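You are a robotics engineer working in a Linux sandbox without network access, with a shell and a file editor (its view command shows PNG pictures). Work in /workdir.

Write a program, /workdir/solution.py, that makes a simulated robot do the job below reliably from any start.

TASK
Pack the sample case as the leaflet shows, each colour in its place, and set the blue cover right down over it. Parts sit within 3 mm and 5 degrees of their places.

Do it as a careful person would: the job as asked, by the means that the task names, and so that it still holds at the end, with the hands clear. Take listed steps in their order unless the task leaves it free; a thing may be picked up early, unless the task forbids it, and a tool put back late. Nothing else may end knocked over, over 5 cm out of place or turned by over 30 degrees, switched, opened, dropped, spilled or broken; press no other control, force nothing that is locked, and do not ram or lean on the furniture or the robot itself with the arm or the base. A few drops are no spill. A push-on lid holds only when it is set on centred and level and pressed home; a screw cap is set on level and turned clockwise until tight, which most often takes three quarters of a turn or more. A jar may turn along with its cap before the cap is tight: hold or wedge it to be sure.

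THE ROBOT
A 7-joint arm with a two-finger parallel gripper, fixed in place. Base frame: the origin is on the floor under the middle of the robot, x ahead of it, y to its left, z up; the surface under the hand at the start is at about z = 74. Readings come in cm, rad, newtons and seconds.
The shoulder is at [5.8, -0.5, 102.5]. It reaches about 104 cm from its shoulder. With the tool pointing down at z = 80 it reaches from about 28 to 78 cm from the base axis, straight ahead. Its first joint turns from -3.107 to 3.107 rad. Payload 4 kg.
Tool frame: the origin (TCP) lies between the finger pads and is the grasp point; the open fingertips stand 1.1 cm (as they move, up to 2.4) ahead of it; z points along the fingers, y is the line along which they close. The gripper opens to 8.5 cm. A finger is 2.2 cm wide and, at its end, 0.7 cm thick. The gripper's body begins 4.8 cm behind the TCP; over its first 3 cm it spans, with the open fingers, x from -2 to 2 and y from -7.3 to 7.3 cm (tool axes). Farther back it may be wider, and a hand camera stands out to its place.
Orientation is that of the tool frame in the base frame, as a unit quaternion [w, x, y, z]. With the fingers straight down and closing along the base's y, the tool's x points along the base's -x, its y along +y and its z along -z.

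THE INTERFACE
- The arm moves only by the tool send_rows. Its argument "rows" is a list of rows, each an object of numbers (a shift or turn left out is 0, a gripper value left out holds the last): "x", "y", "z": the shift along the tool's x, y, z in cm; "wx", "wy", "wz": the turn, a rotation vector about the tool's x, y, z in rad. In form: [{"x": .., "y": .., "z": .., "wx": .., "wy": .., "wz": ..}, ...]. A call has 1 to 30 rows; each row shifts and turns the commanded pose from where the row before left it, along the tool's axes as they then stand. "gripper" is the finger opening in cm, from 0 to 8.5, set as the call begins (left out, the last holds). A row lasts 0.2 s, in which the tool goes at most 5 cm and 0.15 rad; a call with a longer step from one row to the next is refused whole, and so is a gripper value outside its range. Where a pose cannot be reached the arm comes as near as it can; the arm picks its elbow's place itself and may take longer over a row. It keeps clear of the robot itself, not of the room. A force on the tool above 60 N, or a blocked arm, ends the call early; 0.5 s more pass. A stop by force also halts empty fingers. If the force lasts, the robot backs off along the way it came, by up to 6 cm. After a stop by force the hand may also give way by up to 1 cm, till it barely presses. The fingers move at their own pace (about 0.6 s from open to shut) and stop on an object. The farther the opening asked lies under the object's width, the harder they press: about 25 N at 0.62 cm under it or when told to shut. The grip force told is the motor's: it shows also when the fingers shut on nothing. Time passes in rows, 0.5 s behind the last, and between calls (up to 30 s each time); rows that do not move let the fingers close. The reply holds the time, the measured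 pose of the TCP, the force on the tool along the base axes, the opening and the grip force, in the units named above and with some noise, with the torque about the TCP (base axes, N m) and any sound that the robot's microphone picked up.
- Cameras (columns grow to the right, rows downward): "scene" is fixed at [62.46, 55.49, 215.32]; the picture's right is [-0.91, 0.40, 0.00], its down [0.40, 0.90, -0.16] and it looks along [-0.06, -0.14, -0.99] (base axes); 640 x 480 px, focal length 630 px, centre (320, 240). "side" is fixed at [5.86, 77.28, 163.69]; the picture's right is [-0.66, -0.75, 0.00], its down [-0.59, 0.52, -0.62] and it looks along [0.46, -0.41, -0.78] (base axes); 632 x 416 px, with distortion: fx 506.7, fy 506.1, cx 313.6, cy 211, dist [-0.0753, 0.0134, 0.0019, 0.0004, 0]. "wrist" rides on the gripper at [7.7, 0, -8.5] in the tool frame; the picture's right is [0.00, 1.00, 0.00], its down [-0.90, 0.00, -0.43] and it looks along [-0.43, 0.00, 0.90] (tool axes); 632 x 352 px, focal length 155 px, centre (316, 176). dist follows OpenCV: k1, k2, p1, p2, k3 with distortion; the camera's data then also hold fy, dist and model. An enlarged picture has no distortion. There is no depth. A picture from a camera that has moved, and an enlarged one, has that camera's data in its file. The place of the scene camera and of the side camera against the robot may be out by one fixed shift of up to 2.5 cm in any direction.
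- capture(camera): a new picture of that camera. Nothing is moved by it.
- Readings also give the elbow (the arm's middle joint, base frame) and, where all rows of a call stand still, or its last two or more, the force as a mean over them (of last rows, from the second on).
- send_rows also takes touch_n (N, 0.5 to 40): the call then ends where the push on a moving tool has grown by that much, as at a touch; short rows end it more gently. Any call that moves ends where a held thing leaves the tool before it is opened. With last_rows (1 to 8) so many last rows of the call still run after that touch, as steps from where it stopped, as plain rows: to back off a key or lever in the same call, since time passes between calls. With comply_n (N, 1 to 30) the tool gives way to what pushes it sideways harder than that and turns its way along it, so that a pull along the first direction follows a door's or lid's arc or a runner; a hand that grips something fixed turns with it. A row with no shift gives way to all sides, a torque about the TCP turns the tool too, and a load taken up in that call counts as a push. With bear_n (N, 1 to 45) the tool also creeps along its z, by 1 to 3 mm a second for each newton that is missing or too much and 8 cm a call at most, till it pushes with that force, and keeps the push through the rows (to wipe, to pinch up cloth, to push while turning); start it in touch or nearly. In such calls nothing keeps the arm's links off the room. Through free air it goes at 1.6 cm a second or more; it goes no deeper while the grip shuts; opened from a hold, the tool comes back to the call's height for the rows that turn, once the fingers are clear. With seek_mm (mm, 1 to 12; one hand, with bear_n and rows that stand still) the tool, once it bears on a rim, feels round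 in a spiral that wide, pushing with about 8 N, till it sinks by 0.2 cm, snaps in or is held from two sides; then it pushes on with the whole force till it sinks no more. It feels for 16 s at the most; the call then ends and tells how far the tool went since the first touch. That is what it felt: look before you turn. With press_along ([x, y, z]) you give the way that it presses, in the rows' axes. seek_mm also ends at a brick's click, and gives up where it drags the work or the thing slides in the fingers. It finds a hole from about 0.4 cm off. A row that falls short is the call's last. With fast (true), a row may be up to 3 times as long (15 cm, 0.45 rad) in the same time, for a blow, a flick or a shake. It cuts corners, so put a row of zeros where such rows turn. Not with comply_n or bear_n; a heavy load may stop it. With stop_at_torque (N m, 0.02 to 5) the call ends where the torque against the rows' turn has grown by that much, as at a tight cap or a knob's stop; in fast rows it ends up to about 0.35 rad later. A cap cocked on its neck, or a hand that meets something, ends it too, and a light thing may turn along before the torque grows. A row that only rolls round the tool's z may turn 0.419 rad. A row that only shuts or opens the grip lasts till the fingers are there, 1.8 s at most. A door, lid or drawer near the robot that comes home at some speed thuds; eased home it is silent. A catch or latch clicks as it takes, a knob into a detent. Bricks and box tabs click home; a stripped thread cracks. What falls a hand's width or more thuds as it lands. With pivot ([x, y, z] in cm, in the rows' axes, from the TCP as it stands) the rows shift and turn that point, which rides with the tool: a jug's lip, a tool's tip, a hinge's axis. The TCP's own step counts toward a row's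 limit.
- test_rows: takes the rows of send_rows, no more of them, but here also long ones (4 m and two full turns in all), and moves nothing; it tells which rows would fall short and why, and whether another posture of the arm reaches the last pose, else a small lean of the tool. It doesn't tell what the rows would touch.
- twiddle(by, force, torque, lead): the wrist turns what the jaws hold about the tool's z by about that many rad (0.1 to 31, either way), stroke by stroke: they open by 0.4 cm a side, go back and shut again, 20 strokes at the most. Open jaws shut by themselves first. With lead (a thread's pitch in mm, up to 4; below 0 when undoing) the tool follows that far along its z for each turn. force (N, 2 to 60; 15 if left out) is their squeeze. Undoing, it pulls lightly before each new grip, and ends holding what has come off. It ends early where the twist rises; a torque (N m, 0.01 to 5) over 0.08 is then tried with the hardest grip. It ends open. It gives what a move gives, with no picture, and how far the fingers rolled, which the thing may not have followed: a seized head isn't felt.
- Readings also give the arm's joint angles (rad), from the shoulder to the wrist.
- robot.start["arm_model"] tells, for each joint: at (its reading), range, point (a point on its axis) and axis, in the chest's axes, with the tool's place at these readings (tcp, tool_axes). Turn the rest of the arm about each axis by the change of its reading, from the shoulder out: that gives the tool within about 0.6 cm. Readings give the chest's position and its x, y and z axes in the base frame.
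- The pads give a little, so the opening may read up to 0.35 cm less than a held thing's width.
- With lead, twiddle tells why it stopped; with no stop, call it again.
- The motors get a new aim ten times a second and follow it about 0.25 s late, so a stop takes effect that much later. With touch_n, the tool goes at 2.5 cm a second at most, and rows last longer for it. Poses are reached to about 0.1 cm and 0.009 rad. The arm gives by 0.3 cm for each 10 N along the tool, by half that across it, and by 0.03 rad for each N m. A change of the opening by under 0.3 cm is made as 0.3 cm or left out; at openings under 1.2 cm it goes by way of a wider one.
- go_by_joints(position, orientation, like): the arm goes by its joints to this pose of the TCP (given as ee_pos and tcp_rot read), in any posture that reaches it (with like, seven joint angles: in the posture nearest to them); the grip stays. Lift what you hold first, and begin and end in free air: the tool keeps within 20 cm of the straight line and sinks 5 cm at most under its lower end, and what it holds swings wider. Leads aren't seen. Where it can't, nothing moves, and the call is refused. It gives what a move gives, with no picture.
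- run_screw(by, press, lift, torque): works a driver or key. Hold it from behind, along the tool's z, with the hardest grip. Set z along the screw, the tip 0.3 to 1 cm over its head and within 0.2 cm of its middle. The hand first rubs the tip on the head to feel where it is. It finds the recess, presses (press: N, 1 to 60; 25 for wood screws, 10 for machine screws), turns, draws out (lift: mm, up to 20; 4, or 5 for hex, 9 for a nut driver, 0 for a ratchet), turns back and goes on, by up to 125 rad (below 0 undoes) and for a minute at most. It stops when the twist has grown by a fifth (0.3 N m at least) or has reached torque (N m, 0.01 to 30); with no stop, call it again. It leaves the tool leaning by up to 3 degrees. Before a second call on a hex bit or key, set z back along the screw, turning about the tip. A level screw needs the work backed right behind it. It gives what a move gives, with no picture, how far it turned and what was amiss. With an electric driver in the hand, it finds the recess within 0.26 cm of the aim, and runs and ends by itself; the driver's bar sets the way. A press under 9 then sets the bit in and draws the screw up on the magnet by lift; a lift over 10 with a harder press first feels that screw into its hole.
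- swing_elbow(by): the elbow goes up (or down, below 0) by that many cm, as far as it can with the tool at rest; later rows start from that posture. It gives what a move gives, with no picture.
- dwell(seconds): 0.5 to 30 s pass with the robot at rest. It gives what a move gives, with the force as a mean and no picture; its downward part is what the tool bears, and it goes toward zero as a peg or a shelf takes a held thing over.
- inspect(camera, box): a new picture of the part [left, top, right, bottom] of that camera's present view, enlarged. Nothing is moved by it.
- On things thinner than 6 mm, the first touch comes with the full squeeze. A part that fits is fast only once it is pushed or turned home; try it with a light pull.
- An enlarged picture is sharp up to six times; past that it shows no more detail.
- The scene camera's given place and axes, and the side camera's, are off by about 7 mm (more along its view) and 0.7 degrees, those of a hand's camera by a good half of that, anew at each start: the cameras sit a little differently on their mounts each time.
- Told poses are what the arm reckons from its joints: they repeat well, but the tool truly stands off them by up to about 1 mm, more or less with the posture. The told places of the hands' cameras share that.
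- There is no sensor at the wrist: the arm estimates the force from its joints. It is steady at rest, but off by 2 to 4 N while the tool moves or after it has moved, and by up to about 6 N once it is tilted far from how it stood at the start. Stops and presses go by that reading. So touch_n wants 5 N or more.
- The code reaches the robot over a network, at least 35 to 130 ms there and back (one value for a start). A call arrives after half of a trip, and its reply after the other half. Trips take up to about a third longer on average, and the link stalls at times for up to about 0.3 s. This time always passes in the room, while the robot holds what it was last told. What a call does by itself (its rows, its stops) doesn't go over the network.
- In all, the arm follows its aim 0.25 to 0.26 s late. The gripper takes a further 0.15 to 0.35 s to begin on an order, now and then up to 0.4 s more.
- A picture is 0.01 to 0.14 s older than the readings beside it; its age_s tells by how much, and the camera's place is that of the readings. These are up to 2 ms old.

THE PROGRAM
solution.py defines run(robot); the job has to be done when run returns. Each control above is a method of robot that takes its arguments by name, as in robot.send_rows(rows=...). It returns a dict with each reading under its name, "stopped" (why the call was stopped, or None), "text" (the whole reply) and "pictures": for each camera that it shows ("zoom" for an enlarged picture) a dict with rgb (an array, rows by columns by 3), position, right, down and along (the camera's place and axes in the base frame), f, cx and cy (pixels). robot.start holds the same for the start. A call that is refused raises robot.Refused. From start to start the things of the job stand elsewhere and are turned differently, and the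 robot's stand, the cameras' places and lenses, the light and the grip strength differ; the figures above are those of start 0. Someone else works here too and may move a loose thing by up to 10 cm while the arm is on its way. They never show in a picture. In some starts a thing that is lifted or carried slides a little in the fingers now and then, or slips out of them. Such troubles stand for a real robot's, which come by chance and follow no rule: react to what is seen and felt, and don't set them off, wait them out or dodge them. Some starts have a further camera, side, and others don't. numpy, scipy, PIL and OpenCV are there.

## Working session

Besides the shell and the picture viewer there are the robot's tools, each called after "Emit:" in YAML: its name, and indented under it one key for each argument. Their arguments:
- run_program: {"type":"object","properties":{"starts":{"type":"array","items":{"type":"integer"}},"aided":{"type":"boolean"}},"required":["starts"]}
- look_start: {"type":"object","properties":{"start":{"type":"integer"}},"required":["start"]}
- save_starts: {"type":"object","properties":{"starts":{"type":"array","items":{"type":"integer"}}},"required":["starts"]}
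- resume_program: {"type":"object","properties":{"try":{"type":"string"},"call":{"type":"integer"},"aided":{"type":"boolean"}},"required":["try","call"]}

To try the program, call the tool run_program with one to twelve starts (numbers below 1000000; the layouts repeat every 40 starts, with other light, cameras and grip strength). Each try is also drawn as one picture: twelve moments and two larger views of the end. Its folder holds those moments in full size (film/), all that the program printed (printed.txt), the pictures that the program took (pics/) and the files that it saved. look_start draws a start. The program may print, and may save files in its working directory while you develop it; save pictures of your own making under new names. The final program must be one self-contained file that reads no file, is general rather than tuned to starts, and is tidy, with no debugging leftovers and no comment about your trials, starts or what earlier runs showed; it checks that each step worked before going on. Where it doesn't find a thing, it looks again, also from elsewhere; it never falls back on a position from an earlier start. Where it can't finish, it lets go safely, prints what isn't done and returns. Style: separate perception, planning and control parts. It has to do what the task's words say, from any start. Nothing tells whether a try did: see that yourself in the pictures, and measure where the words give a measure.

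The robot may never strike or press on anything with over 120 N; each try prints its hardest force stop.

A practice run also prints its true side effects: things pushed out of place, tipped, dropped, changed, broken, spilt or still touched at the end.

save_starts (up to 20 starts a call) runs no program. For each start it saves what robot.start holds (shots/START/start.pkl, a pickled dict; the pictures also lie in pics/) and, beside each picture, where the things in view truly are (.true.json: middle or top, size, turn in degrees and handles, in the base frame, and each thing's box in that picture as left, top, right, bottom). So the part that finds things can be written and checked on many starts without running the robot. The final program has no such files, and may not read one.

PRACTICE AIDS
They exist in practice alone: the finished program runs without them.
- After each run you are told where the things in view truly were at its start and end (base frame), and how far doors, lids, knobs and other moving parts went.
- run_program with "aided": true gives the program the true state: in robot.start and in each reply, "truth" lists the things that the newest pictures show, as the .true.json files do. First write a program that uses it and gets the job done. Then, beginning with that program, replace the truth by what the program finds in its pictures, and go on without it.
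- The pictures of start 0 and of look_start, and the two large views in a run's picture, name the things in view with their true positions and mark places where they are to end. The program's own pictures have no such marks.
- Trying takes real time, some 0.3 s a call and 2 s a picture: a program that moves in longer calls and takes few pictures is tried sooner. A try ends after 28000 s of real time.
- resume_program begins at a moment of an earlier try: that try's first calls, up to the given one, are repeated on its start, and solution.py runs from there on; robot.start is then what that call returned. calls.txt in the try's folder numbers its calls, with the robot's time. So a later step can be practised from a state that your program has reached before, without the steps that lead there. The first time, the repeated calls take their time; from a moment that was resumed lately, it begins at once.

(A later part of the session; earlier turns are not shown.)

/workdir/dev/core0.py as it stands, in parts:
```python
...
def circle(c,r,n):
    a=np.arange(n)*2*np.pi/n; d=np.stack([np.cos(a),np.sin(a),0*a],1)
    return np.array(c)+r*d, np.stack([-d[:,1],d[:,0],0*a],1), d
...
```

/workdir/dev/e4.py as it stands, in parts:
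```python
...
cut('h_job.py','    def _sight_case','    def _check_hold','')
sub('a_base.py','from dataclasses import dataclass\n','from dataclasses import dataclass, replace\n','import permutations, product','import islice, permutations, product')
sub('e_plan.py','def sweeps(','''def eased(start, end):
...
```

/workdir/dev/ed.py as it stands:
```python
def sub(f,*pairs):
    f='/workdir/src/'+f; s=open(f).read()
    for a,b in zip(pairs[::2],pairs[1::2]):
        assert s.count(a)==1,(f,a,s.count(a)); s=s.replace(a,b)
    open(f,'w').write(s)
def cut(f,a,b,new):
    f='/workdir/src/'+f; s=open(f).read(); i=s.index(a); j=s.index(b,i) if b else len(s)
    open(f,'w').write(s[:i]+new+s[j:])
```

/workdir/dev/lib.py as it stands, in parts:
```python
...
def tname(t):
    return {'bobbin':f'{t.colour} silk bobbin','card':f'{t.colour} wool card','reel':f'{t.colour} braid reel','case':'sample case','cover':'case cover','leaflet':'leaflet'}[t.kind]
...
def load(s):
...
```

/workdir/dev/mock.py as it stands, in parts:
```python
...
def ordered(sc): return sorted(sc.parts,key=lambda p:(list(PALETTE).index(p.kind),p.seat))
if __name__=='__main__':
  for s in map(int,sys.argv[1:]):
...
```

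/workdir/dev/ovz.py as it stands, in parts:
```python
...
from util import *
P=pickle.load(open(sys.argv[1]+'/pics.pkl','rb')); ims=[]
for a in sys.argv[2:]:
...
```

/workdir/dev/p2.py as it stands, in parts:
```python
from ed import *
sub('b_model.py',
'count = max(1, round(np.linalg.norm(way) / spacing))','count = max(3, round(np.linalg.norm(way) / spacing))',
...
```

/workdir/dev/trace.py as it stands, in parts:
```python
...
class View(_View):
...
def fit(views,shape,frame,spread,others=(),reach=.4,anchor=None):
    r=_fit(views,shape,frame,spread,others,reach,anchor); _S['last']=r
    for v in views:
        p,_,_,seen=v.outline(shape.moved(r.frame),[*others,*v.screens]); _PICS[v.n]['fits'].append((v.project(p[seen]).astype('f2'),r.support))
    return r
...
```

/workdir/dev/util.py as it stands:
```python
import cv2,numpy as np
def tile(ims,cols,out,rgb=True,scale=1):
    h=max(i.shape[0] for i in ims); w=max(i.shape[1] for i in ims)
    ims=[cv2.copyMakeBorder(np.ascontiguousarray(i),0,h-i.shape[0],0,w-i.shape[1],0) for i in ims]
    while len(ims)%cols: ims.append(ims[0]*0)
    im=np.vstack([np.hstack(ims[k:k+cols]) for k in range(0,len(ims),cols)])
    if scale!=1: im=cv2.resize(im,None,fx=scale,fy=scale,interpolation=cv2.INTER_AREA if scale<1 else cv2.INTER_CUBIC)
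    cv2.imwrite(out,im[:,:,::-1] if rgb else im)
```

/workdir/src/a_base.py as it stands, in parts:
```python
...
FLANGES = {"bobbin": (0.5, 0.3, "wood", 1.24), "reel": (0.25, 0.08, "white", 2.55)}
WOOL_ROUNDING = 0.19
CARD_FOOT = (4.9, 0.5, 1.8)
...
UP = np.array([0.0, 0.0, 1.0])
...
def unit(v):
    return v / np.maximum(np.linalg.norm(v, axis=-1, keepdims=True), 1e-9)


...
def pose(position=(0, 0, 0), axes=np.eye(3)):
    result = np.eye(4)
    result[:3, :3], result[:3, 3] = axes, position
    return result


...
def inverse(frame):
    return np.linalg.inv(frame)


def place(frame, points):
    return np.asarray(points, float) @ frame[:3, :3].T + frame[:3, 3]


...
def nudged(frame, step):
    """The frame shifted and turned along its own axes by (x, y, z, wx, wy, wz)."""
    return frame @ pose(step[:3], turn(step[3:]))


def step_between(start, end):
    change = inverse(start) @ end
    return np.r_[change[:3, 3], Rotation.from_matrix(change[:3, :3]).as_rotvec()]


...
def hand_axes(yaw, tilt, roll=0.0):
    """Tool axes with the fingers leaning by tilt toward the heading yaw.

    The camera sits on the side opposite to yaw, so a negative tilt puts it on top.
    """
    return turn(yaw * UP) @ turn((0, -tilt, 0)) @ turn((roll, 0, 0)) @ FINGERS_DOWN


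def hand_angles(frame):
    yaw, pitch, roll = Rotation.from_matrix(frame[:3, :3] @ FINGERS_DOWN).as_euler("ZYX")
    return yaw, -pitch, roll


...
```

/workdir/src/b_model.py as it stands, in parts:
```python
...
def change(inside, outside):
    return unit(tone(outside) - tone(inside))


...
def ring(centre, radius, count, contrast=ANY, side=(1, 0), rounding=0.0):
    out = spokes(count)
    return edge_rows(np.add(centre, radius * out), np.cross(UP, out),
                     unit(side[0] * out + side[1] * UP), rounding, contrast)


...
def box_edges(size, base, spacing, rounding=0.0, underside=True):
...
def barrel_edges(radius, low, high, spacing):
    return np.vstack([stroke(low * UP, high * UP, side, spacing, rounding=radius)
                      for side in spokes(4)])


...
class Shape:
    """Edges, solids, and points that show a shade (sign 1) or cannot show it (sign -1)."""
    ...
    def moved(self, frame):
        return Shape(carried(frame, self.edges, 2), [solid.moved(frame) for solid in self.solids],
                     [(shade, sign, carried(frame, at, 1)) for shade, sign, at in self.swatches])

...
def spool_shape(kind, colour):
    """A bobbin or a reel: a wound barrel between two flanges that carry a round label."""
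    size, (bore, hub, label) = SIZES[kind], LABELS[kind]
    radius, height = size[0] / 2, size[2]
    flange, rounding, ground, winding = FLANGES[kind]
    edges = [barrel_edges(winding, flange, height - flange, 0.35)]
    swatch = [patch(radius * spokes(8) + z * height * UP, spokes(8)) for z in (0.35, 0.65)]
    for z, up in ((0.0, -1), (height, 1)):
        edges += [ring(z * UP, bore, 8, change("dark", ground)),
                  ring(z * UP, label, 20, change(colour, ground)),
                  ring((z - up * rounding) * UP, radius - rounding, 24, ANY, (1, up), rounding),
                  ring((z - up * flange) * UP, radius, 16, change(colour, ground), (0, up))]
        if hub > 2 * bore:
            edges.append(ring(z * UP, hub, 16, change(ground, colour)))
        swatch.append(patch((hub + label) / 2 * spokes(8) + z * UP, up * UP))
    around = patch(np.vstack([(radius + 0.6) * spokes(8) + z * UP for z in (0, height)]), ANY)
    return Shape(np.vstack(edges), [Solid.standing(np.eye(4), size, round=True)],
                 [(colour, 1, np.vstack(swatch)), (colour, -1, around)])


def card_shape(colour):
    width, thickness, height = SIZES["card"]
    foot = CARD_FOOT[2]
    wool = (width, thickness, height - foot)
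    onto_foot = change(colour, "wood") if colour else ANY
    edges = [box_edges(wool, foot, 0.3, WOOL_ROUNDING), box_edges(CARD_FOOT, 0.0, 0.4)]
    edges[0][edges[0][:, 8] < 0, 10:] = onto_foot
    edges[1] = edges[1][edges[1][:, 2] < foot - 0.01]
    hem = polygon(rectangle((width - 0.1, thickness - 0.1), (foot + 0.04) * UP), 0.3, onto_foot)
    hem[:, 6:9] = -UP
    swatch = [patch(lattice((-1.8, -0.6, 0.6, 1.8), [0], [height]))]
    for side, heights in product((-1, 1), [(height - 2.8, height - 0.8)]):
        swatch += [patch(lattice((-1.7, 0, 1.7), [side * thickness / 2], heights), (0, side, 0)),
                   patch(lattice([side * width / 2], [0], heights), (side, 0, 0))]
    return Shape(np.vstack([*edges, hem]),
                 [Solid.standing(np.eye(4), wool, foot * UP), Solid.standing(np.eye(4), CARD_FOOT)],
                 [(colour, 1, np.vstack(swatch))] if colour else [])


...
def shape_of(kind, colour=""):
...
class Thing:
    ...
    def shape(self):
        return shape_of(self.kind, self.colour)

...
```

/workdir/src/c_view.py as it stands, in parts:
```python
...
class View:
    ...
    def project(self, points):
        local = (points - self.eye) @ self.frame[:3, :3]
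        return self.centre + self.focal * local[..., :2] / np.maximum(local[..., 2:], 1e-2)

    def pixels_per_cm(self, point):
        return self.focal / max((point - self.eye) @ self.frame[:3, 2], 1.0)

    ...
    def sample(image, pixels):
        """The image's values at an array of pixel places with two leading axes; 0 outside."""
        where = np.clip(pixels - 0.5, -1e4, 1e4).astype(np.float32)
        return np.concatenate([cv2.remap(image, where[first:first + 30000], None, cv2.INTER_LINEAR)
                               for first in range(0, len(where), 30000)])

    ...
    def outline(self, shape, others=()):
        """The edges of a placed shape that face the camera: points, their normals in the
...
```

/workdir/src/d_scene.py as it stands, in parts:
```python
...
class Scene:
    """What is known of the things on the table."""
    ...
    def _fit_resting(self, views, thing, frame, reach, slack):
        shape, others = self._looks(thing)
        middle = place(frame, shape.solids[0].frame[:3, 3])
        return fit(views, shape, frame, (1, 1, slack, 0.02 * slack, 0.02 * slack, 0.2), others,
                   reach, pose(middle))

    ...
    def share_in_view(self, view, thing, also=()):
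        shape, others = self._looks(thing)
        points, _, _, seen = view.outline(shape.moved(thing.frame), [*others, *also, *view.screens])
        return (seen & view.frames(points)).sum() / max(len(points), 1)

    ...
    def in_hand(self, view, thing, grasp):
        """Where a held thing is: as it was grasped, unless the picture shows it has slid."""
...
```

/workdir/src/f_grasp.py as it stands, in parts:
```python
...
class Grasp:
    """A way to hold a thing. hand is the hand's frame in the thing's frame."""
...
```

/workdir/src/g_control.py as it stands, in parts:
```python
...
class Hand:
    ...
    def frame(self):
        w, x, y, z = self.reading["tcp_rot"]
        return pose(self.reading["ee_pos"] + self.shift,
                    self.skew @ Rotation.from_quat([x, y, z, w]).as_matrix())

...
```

View /workdir/dev/out/a.png

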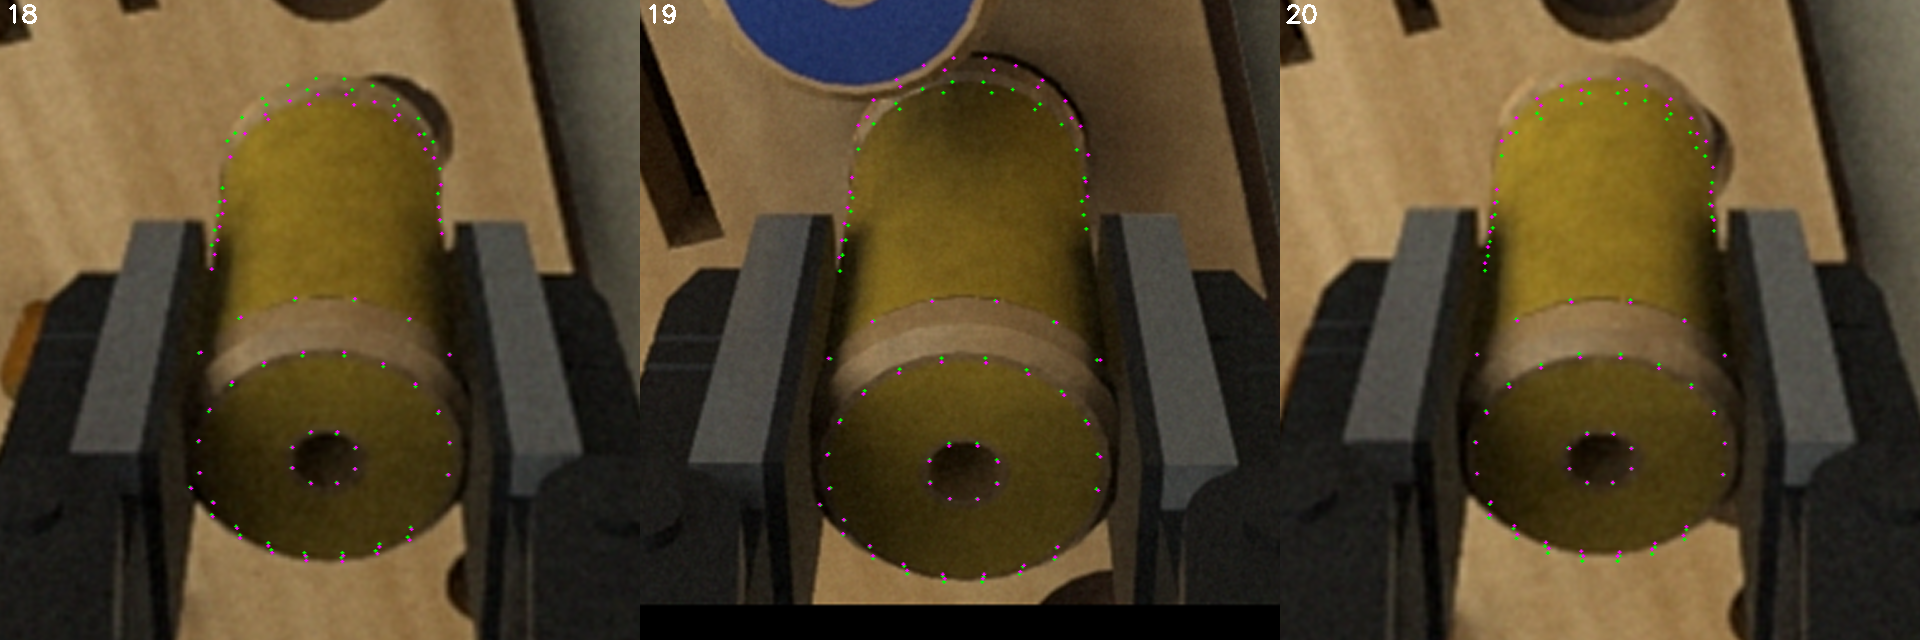

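```bash
cd /workdir/dev && cat > t14.py <<'EOF'
# in-hand fits on saved pictures: false alarms, and simulated slides
from lib import *
import lib
def items(runs):
    for r in runs:
        P=pickle.load(open(r+'/pics.pkl','rb')); first=None; cnt=0
        for n,p in enumerate(P):
            if not p['held']: first=None; continue
            if first is None or first[0]!=p['held'][0]: first=p['held']; cnt=0
            cnt+=1
            if cnt>2: continue
            pic=dict(p['pic']); pic['rgb']=cv2.imdecode(pic['rgb'],1)
            v=View(pic,p['mount'],p['opening']); name=first[0].split(); sc=Scene(); sc.table=p['table']
            for t,(k,c,f,seat,packed) in zip(sc.things,p['things']): t.frame,t.seat,t.packed,t.lost=f,seat,packed,f is None
            th=next(t for t in sc.things if str(t)==first[0]); g=Grasp(**first[1])
            if (v.hand@inverse(g.hand))[2,3]<75.5 or p['opening']<.3: continue
            yield r[-10:],n,v,sc,th,g
if __name__=='__main__':
    runs=sys.argv[1:] or glob.glob('/workdir/runs/01[67]_start*')
    R={}
    for r,n,v,sc,th,g in items(runs):
        base=v.hand@inverse(g.hand); res=sc.in_hand(v,th,g); e=step_between(base,res.frame)
        R.setdefault((th.kind,'none'),[]).append(np.r_[np.hypot(*e[:2]),abs(e[2]),np.hypot(*e[3:5]),res.support])
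        if np.hypot(*e[3:5])>.02 or abs(e[2])>.1: print('false',r,n,th,e,round(res.support,2))
        else: base=res.frame
        pads=pose(place(base,g.contact),v.hand[:3,:3])
        for name,d in (('z3',(0,0,-.3,0,0,0)),('z6',(0,0,-.6,0,0,0)),('x4',(.4,0,0,0,0,0)),('t4',(0,0,0,0,.07,0)),('t-4',(0,0,0,0,-.07,0)),('t10z',(0,0,-.5,0,.17,0))):
            wrong=nudged(pads,np.array(d,float))@inverse(pads)@base
            res=sc.in_hand(v,th,replace(g,hand=inverse(wrong)@v.hand)); e=step_between(base,res.frame)
            R.setdefault((th.kind,name),[]).append(np.r_[np.hypot(*e[:2]),abs(e[2]),np.hypot(*e[3:5]),res.support])
    for k in sorted(R): a=np.array(R[k]); print(k,len(a),'median',np.median(a,0),'p90',np.percentile(a[:,:3],90,0),'minsup',a[:,3].min().round(2))
EOF
python3 t14.py 2>&1 | tail -50
```

```text
false 017_start4 24 red bobbin [ 0.412  0.056 -0.173  0.008 -0.037  0.   ] 0.9
false 017_start4 30 green bobbin [ 0.383  0.046 -0.163  0.004 -0.033  0.   ] 0.89
false 017_start4 31 green bobbin [ 0.242  0.012 -0.014 -0.005 -0.026 -0.   ] 1.0
false 017_start4 44 brown card [-0.051  0.058 -0.371  0.006  0.007 -0.006] 0.94
false 017_start4 52 teal card [ 0.262  0.041  0.118 -0.     0.001 -0.011] 0.95
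false 017_start4 53 teal card [-0.29   0.02   0.324  0.001  0.149 -0.004] 0.93
false 017_start4 56 pink card [-0.11   0.031 -0.564  0.001  0.022 -0.003] 0.89
false 017_start4 57 pink card [-0.104  0.081 -0.562  0.012  0.014 -0.002] 0.92
false 017_start4 72 cream card [-0.04   0.028  0.178  0.035  0.005 -0.001] 1.0
false 017_start4 78 cover [-0.022  0.001  0.119  0.004 -0.008 -0.003] 0.91
false 017_start2 26 green bobbin [ 0.317  0.006 -0.107  0.001 -0.035  0.   ] 0.96
false 017_start2 34 purple bobbin [ 0.334  0.    -0.367  0.    -0.039  0.   ] 0.9
false 017_start2 35 purple bobbin [ 0.206 -0.005 -0.29  -0.002 -0.029  0.   ] 0.94
false 017_start2 49 teal card [-0.031  0.012 -0.335  0.001 -0.012 -0.001] 1.0
false 017_start2 52 pink card [-0.187  0.048  0.111  0.006 -0.012 -0.004] 1.0
false 017_start2 69 pink card [-0.006  0.167  0.35   0.075  0.002 -0.004] 0.77
false 017_start2 70 pink card [-0.003  0.136  0.301  0.06   0.001 -0.004] 0.8
false 017_start2 76 cover [-0.029  0.024 -0.272  0.002  0.003 -0.   ] 1.0
false 017_start1 19 blue bobbin [ 0.257  0.035 -0.013  0.001 -0.034  0.   ] 0.94
false 016_start1 50 brown card [-0.084  0.042  0.137  0.    -0.009 -0.018] 0.85
false 016_start1 61 teal card [-0.164  0.026  0.145 -0.004  0.002 -0.017] 0.92
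false 016_start1 66 pink card [-0.155  0.012  0.144 -0.006 -0.01  -0.017] 0.98
('bobbin', 'none') 46 median [0.039 0.001 0.003 0.898] p90 [0.251 0.062 0.033] minsup 0.69
('bobbin', 't-4') 46 median [0.301 0.029 0.038 0.898] p90 [0.362 0.195 0.07 ] minsup 0.76
('bobbin', 't10z') 46 median [0.26  0.115 0.03  0.919] p90 [0.428 0.294 0.052] minsup 0.77
('bobbin', 't4') 46 median [0.156 0.056 0.018 0.91 ] p90 [0.353 0.176 0.061] minsup 0.78
('bobbin', 'x4') 46 median [0.105 0.058 0.013 0.902] p90 [0.372 0.271 0.057] minsup 0.76
('bobbin', 'z3') 46 median [0.174 0.077 0.024 0.91 ] p90 [0.321 0.269 0.046] minsup 0.77
('bobbin', 'z6') 46 median [0.199 0.107 0.028 0.912] p90 [0.354 0.386 0.049] minsup 0.73
('card', 'none') 29 median [0.07  0.004 0.005 0.936] p90 [0.181 0.354 0.04 ] minsup 0.77
('card', 't-4') 29 median [0.166 0.118 0.06  0.872] p90 [0.386 0.31  0.07 ] minsup 0.74
('card', 't10z') 29 median [0.234 0.234 0.061 0.945] p90 [0.714 0.567 0.17 ] minsup 0.73
('card', 't4') 29 median [0.228 0.112 0.069 0.925] p90 [0.289 0.347 0.071] minsup 0.77
('card', 'x4') 29 median [0.144 0.148 0.021 0.917] p90 [0.388 0.345 0.098] minsup 0.63
('card', 'z3') 29 median [0.095 0.299 0.008 0.915] p90 [0.189 0.343 0.064] minsup 0.69
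('card', 'z6') 29 median [0.097 0.235 0.01  0.898] p90 [0.24  0.6   0.063] minsup 0.68
('cover', 'none') 4 median [0.044 0.062 0.005 0.963] p90 [0.067 0.226 0.008] minsup 0.91
('cover', 't-4') 4 median [0.025 0.082 0.005 0.969] p90 [0.035 0.226 0.008] minsup 0.91
('cover', 't10z') 4 median [0.024 0.08  0.004 0.968] p90 [0.033 0.224 0.008] minsup 0.91
('cover', 't4') 4 median [0.023 0.078 0.004 0.968] p90 [0.033 0.226 0.008] minsup 0.91
('cover', 'x4') 4 median [0.022 0.08  0.005 0.964] p90 [0.033 0.226 0.008] minsup 0.89
('cover', 'z3') 4 median [0.02  0.08  0.005 0.969] p90 [0.032 0.227 0.008] minsup 0.91
('cover', 'z6') 4 median [0.022 0.081 0.004 0.964] p90 [0.032 0.226 0.008] minsup 0.91
('reel', 'none') 19 median [0.051 0.002 0.001 0.866] p90 [0.089 0.005 0.003] minsup 0.75
('reel', 't-4') 19 median [0.033 0.036 0.005 0.861] p90 [0.115 0.125 0.014] minsup 0.8
('reel', 't10z') 19 median [0.053 0.037 0.003 0.875] p90 [0.108 0.116 0.012] minsup 0.76
('reel', 't4') 19 median [0.034 0.032 0.004 0.866] p90 [0.112 0.124 0.013] minsup 0.79
('reel', 'x4') 19 median [0.02  0.016 0.002 0.868] p90 [0.113 0.091 0.012] minsup 0.79
('reel', 'z3') 19 median [0.034 0.035 0.004 0.861] p90 [0.117 0.12  0.013] minsup 0.79
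('reel', 'z6') 19 median [0.048 0.038 0.004 0.882] p90 [0.107 0.116 0.012] minsup 0.76
```

```bash
cd /workdir/dev && cat > t15.py <<'EOF'
from t14 import *
rows={'bobbin':[],'card':[]}
for r,n,v,sc,th,g in items(glob.glob('/workdir/runs/01[67]_start*')):
    if th.kind not in rows or abs(hand_angles(g.hand)[1])>.1 or g.width>3 or v.focal<2.4*155: continue
    base=v.hand@inverse(g.hand); pads=pose(place(base,g.contact),v.hand[:3,:3]); level=pose(pads[:3,3],hand_axes(hand_angles(pads)[0],0))
    sh=th.shape
    if th.kind=='bobbin': sh=Shape(sh.edges[sh.edges[:,2]>3],sh.solids,sh.swatches)
    f=fit([v],sh,base,(.1 if th.kind=='bobbin' else .01,.05,.01,.01,.004,.01),(),.25,level).frame
    # a rectified strip in the plane square to the line of sight to the foot
    out=unit((v.eye-f[:3,3])*(1,1,0)); R=1.3 if th.kind=='bobbin' else 2.5; p0=f[:3,3]+R*out
    s=unit(p0-v.eye); side=unit(np.cross(UP,out)); ac=np.cross(s,side); ac*=np.sign(ac@out)
    a,b=np.meshgrid(np.arange(-.5,.5,.01),np.arange(.4,-1.2,-.01))
    im=(v.sample(v.colours,v.project(p0+a[...,None]*side+b[...,None]*ac))*255).clip(0,255).astype('u1')[...,::-1]
    im=cv2.resize(im,None,fx=1.5,fy=2.5)
    P,N,C,seen=v.outline(th.shape.moved(f))
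    for p,c in zip(P,C):
        q=v.eye+(p-v.eye)*((p0-v.eye)@s)/((p-v.eye)@s)-p0
        cv2.circle(im,(int((q@side+.5)*150),int((.4-q@ac)*250)),2,(0,255,0) if c.any() else (255,0,255),-1)
    rows[th.kind].append(im)
print({k:len(x) for k,x in rows.items()})
W=12; out=[np.hstack((x+[0*x[0]]*W)[:W]) for x in (rows['bobbin'][::2],rows['card'][::2])]
cv2.imwrite('out/a.png',np.vstack(out))
EOF
python3 t15.py
```

```text
{'bobbin': 11, 'card': 21}
```

View /workdir/dev/out/a.png

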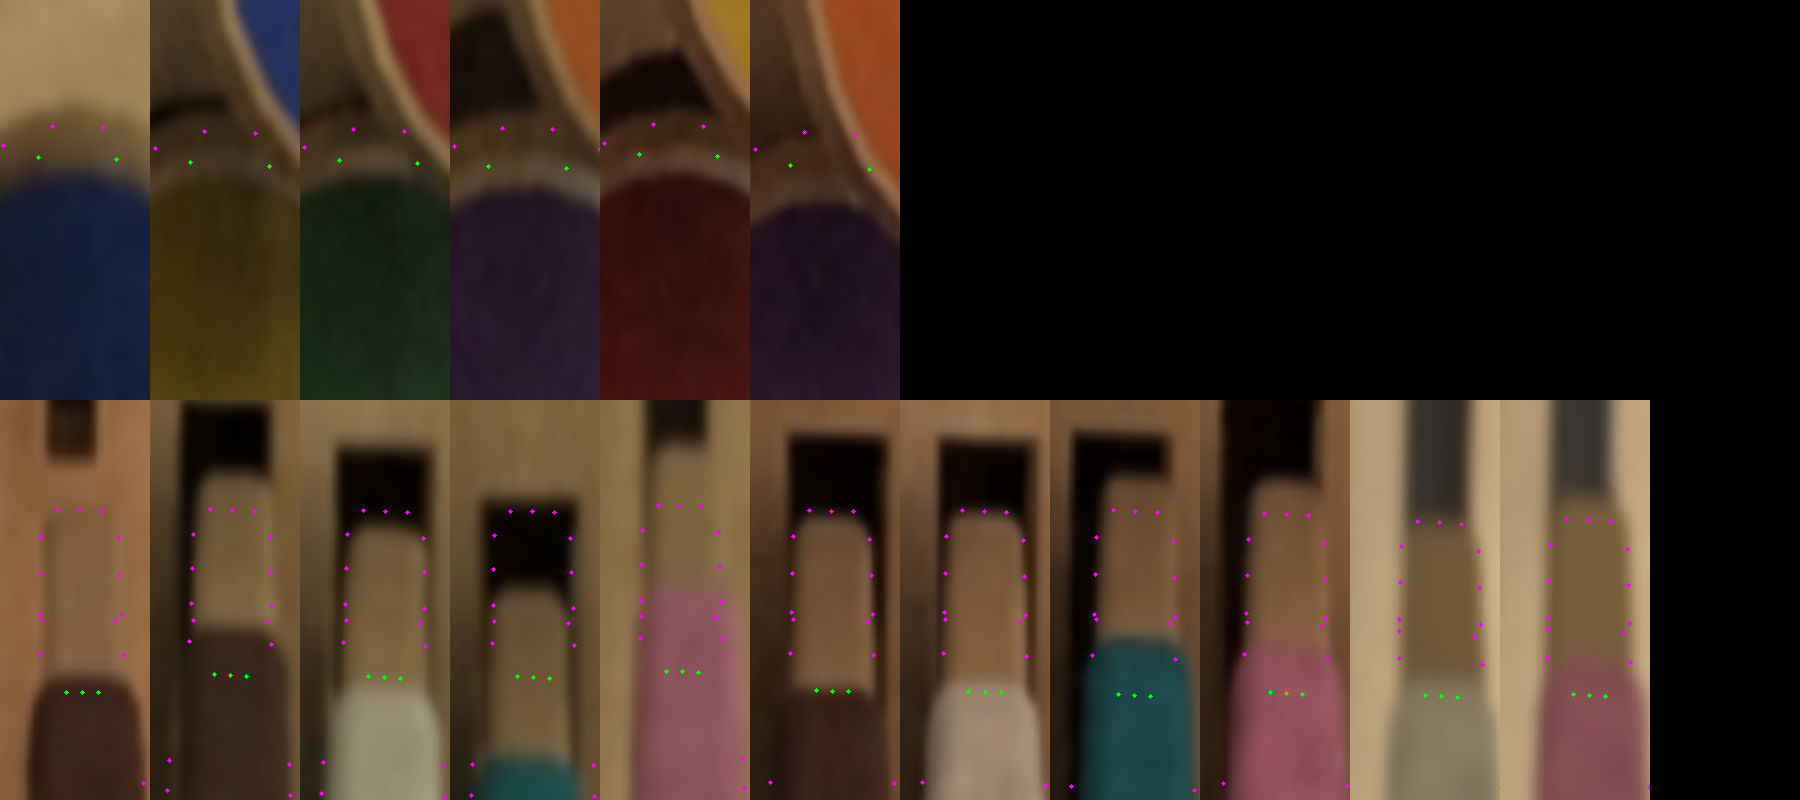

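```bash
cd /workdir; for r in 017_start4 017_start2; do awk '/^TAKE.*card/{c=$2; on=1} /^PLAN.*reel/{on=0} on && (/picture/ || ($0 ~ "confirm " c) || /in_hand/)' runs/$r/trace.txt | grep -B1 "confirm\|in_hand" | grep -v "^--" | paste - - | cut -c11-175; done | head -26
```

```text
43 zoom 2.3	  confirm brown card sup 0.90 view 0.85 col 0.93 [-0.042 -0.009  0.002 -0.002  0.001  0.018] truth-err [ 0.01  -0.015  0.018] tilt 0
44 zoom 2.7	  in_hand brown card sup 0.94 view 0.66 col 0.65 [-0.051  0.058 -0.371  0.006  0.007 -0.006] truth-err [0.071 0.149 0.125] tilt 0 0.0s
45 zoom 3.3	  in_hand brown card sup 0.85 view 0.66 col 0.61 [-0.007 -0.024  0.001 -0.008  0.    -0.   ] truth-err [0.162 0.177 0.123] tilt 0 0.0s
47 zoom 2.4	  confirm cream card sup 0.85 view 0.85 col 0.85 [-0.022 -0.001  0.002  0.003  0.    -0.005] truth-err [ 0.094 -0.041  0.017] tilt 0
48 zoom 2.6	  in_hand cream card sup 0.94 view 0.66 col 0.59 [ 0.051  0.047 -0.     0.004 -0.    -0.002] truth-err [0.138 0.11  0.057] tilt 0 0.0s
49 zoom 3.2	  in_hand cream card sup 0.94 view 0.66 col 0.59 [ 0.001 -0.017 -0.001 -0.004 -0.001  0.   ] truth-err [0.121 0.154 0.035] tilt 1 0.0s
51 zoom 2.3	  confirm teal card sup 0.88 view 0.86 col 0.93 [-0.171  0.078 -0.001  0.003 -0.    -0.029] truth-err [ 0.099 -0.307  0.004] tilt 0
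52 zoom 2.6	  in_hand teal card sup 0.95 view 0.52 col 0.65 [ 0.262  0.041  0.118 -0.     0.001 -0.011] truth-err [0.081 0.145 0.143] tilt 0 0.0s
53 zoom 3.2	  in_hand teal card sup 0.96 view 0.63 col 0.67 [ 0.002 -0.041  0.001 -0.009 -0.    -0.   ] truth-err [0.135 0.143 0.114] tilt 0 0.0s
55 zoom 2.4	  confirm pink card sup 0.88 view 0.85 col 0.87 [ 0.067 -0.046 -0.003 -0.013  0.    -0.002] truth-err [0.032 0.093 0.004] tilt 0
56 zoom 2.6	  in_hand pink card sup 0.89 view 0.66 col 0.64 [-0.11   0.031 -0.564  0.001  0.022 -0.003] truth-err [0.07  0.086 0.047] tilt 1 0.0s
57 zoom 2.7	  in_hand pink card sup 0.93 view 0.58 col 0.62 [-0.003  0.057 -0.     0.008 -0.     0.002] truth-err [0.156 0.056 0.042] tilt 2 0.0s
58 zoom 3.3	  in_hand pink card sup 0.91 view 0.66 col 0.63 [-0.003 -0.042 -0.05  -0.006  0.021  0.003] truth-err [0.154 0.013 0.047] tilt 2 0.0s
71 zoom 2.3	  confirm cream card sup 1.00 view 0.50 col 0.60 [-0.089 -0.003  0.007 -0.021  0.003 -0.005] truth-err [ 0.098 -0.021 -0.063] tilt 3
72 zoom 2.5	  in_hand cream card sup 1.00 view 0.69 col 0.64 [-0.04   0.028  0.178  0.035  0.005 -0.001] truth-err [ 0.174 -0.014  0.085] tilt 2 0.0s
73 zoom 3.8	  in_hand cream card sup 0.80 view 0.69 col 0.33 [ 0.005  0.034  0.002 -0.001 -0.002 -0.001] truth-err [ 0.059 -0.025  0.019] tilt 0 0.0s
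78 zoom 1.3	  in_hand cover sup 0.91 view 0.57 col 0.94 [-0.022  0.001  0.119  0.004 -0.008 -0.003] truth-err [0.109 0.04  0.09 ] tilt 0 0.0s
79 zoom 1.2	  in_hand cover sup 0.91 view 0.57 col 0.96 [ 0.009  0.015 -0.004 -0.001 -0.001  0.002] truth-err [0.124 0.068 0.015] tilt 0 0.0s
39 zoom 2.1	  confirm brown card sup 0.97 view 0.86 col 1.00 [-0.062  0.045  0.003  0.011  0.001 -0.002] truth-err [ 0.009 -0.051  0.041] tilt 0
40 zoom 2.5	  in_hand brown card sup 0.91 view 0.66 col 0.67 [ 0.     0.003 -0.    -0.004 -0.    -0.001] truth-err [ 0.076 -0.064 -0.011] tilt 0 0.0s
41 zoom 2.8	  in_hand brown card sup 0.94 view 0.66 col 0.65 [ 0.005 -0.03  -0.    -0.006 -0.    -0.   ] truth-err [ 0.033 -0.08   0.071] tilt 0 0.0s
43 zoom 2.1	  confirm cream card sup 0.98 view 0.85 col 0.84 [ 0.009  0.029 -0.001  0.001  0.001  0.006] truth-err [ 0.07  -0.079  0.041] tilt 0
44 zoom 2.5	  in_hand cream card sup 0.94 view 0.66 col 0.59 [-0.013  0.01  -0.001  0.002 -0.     0.   ] truth-err [ 0.036 -0.073  0.001] tilt 0 0.0s
45 zoom 2.8	  in_hand cream card sup 0.94 view 0.66 col 0.55 [-0.005 -0.023 -0.001 -0.004 -0.     0.001] truth-err [-0.008 -0.074 -0.006] tilt 0 0.0s
47 zoom 2.1	  confirm teal card sup 0.78 view 0.85 col 0.97 [-0.003  0.013 -0.     0.     0.001 -0.001] truth-err [-0.023 -0.078  0.037] tilt 0
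48 zoom 2.5	  in_hand teal card sup 0.93 view 0.56 col 0.68 [-0.004  0.042 -0.     0.005 -0.001 -0.003] truth-err [ 0.107 -0.095 -0.016] tilt 0 0.0s
```

```bash
cd /workdir/dev && cat > p4.py <<'EOF'
from ed import *
sub('b_model.py','''                  ring((z - up * flange) * UP, radius, 16, change(colour, ground), (0, up))]
''','''                  ring((z - up * (flange - 0.01)) * UP, radius - 0.01, 24,
                       change(ground, colour), (1, -up), 0.01),
                  ring((z - up * (flange + bulge / 2)) * UP, winding - 0.87 * bulge, 32,
                       change(colour, ground), (1, up), bulge)]
''','''    edges = [barrel_edges(winding''','''    bulge = 2.6 * (radius - winding)
    edges = [barrel_edges(winding''',
'box_edges(CARD_FOOT, 0.0, 0.4)]','box_edges(CARD_FOOT, 0.0, 0.4, FOOT_ROUNDING)]')
sub('a_base.py','WOOL_ROUNDING = 0.19','WOOL_ROUNDING, FOOT_ROUNDING = 0.19, 0.08')
EOF
python3 p4.py; cat > t16.py <<'EOF'
# residuals of model variants on saved pictures
from t14 import *
def loose_items(runs):
    for r in runs:
        P=pickle.load(open(r+'/pics.pkl','rb'))
        for n,p in enumerate(P):
            if n<13 or p['held'] or p['pic']['f']<2*155: continue
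            pic=dict(p['pic']); pic['rgb']=cv2.imdecode(pic['rgb'],1); v=View(pic,p['mount'],p['opening']); sc=Scene(); sc.table=p['table']
            for t,(k,c,f,seat,packed) in zip(sc.things,p['things']): t.frame,t.seat,t.packed,t.lost=f,seat,packed,f is None
            for th in sc.parts:
                tr=p['truth'].get(tname(th))
                if tr and np.linalg.norm(place(th.frame,th.middle)-tr['centre'])<.5 and v.pixels_per_cm(th.frame[:3,3])>15 and sc.share_in_view(v,th)>.6: yield v,sc,th
runs=glob.glob('/workdir/runs/017_start*')+['/workdir/runs/016_start0']
A=list(items(runs)); B=list(loose_items(runs))[::2]
def score(kind):
    shape_of.cache_clear(); a=[];b=[]
    for r,n,v,sc,th,g in A:
        if th.kind!=kind: continue
        base=v.hand@inverse(g.hand); pads=pose(place(base,g.contact),v.hand[:3,:3]); level=pose(pads[:3,3],hand_axes(hand_angles(pads)[0],0))
        a.append(fit([v],th.shape,base,(.1,.05,.01 if kind!='card' else .3,.01,.004,.01),(),.25 if kind!='card' else .5,level).support)
    for v,sc,th in B:
        if th.kind==kind: b.append(sc._fit_resting([v],th,th.frame,.3,.03).support)
    return f'held {np.mean(a):.3f} ({len(a)}) resting {np.mean(b):.3f} ({len(b)})'
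if __name__=='__main__':
    for f in [(.5,.3,1.24),(.5,.2,1.22),(.5,.12,1.24),(.5,.12,1.2),(.5,.05,1.2),(.5,.12,1.17),(.45,.12,1.2),(.55,.12,1.2)]:
        FLANGES['bobbin']=(f[0],f[1],'wood',f[2]); print('bobbin',f,score('bobbin'))
    for f in [(.25,.08,2.55),(.25,.03,2.55),(.25,.08,2.45),(.2,.05,2.5),(.3,.08,2.5)]:
        FLANGES['reel']=(f[0],f[1],'white',f[2]); print('reel',f,score('reel'))
    for w,f in [(.19,0),(.19,.08),(.12,.08),(.19,.14),(.25,.08)]:
        lib.WOOL_ROUNDING,lib.FOOT_ROUNDING=w,f; print('card',w,f,score('card'))
EOF
python3 t16.py
```

```text
bobbin (0.5, 0.3, 1.24) held 0.888 (33) resting 0.803 (43)
bobbin (0.5, 0.2, 1.22) held 0.887 (33) resting 0.811 (43)
bobbin (0.5, 0.12, 1.24) held 0.860 (33) resting 0.820 (43)
bobbin (0.5, 0.12, 1.2) held 0.834 (33) resting 0.795 (43)
bobbin (0.5, 0.05, 1.2) held 0.832 (33) resting 0.790 (43)
bobbin (0.5, 0.12, 1.17) held 0.788 (33) resting 0.748 (43)
bobbin (0.45, 0.12, 1.2) held 0.813 (33) resting 0.782 (43)
bobbin (0.55, 0.12, 1.2) held 0.843 (33) resting 0.814 (43)
reel (0.25, 0.08, 2.55) held 0.847 (13) resting 0.841 (8)
reel (0.25, 0.03, 2.55) held 0.851 (13) resting 0.841 (8)
reel (0.25, 0.08, 2.45) held 0.910 (13) resting 0.903 (8)
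reel (0.2, 0.05, 2.5) held 0.921 (13) resting 0.917 (8)
reel (0.3, 0.08, 2.5) held 0.867 (13) resting 0.862 (8)
card 0.19 0 held 0.900 (24) resting 0.880 (25)
card 0.19 0.08 held 0.904 (24) resting 0.875 (25)
card 0.12 0.08 held 0.900 (24) resting 0.866 (25)
card 0.19 0.14 held 0.894 (24) resting 0.874 (25)
card 0.25 0.08 held 0.878 (24) resting 0.818 (25)
```

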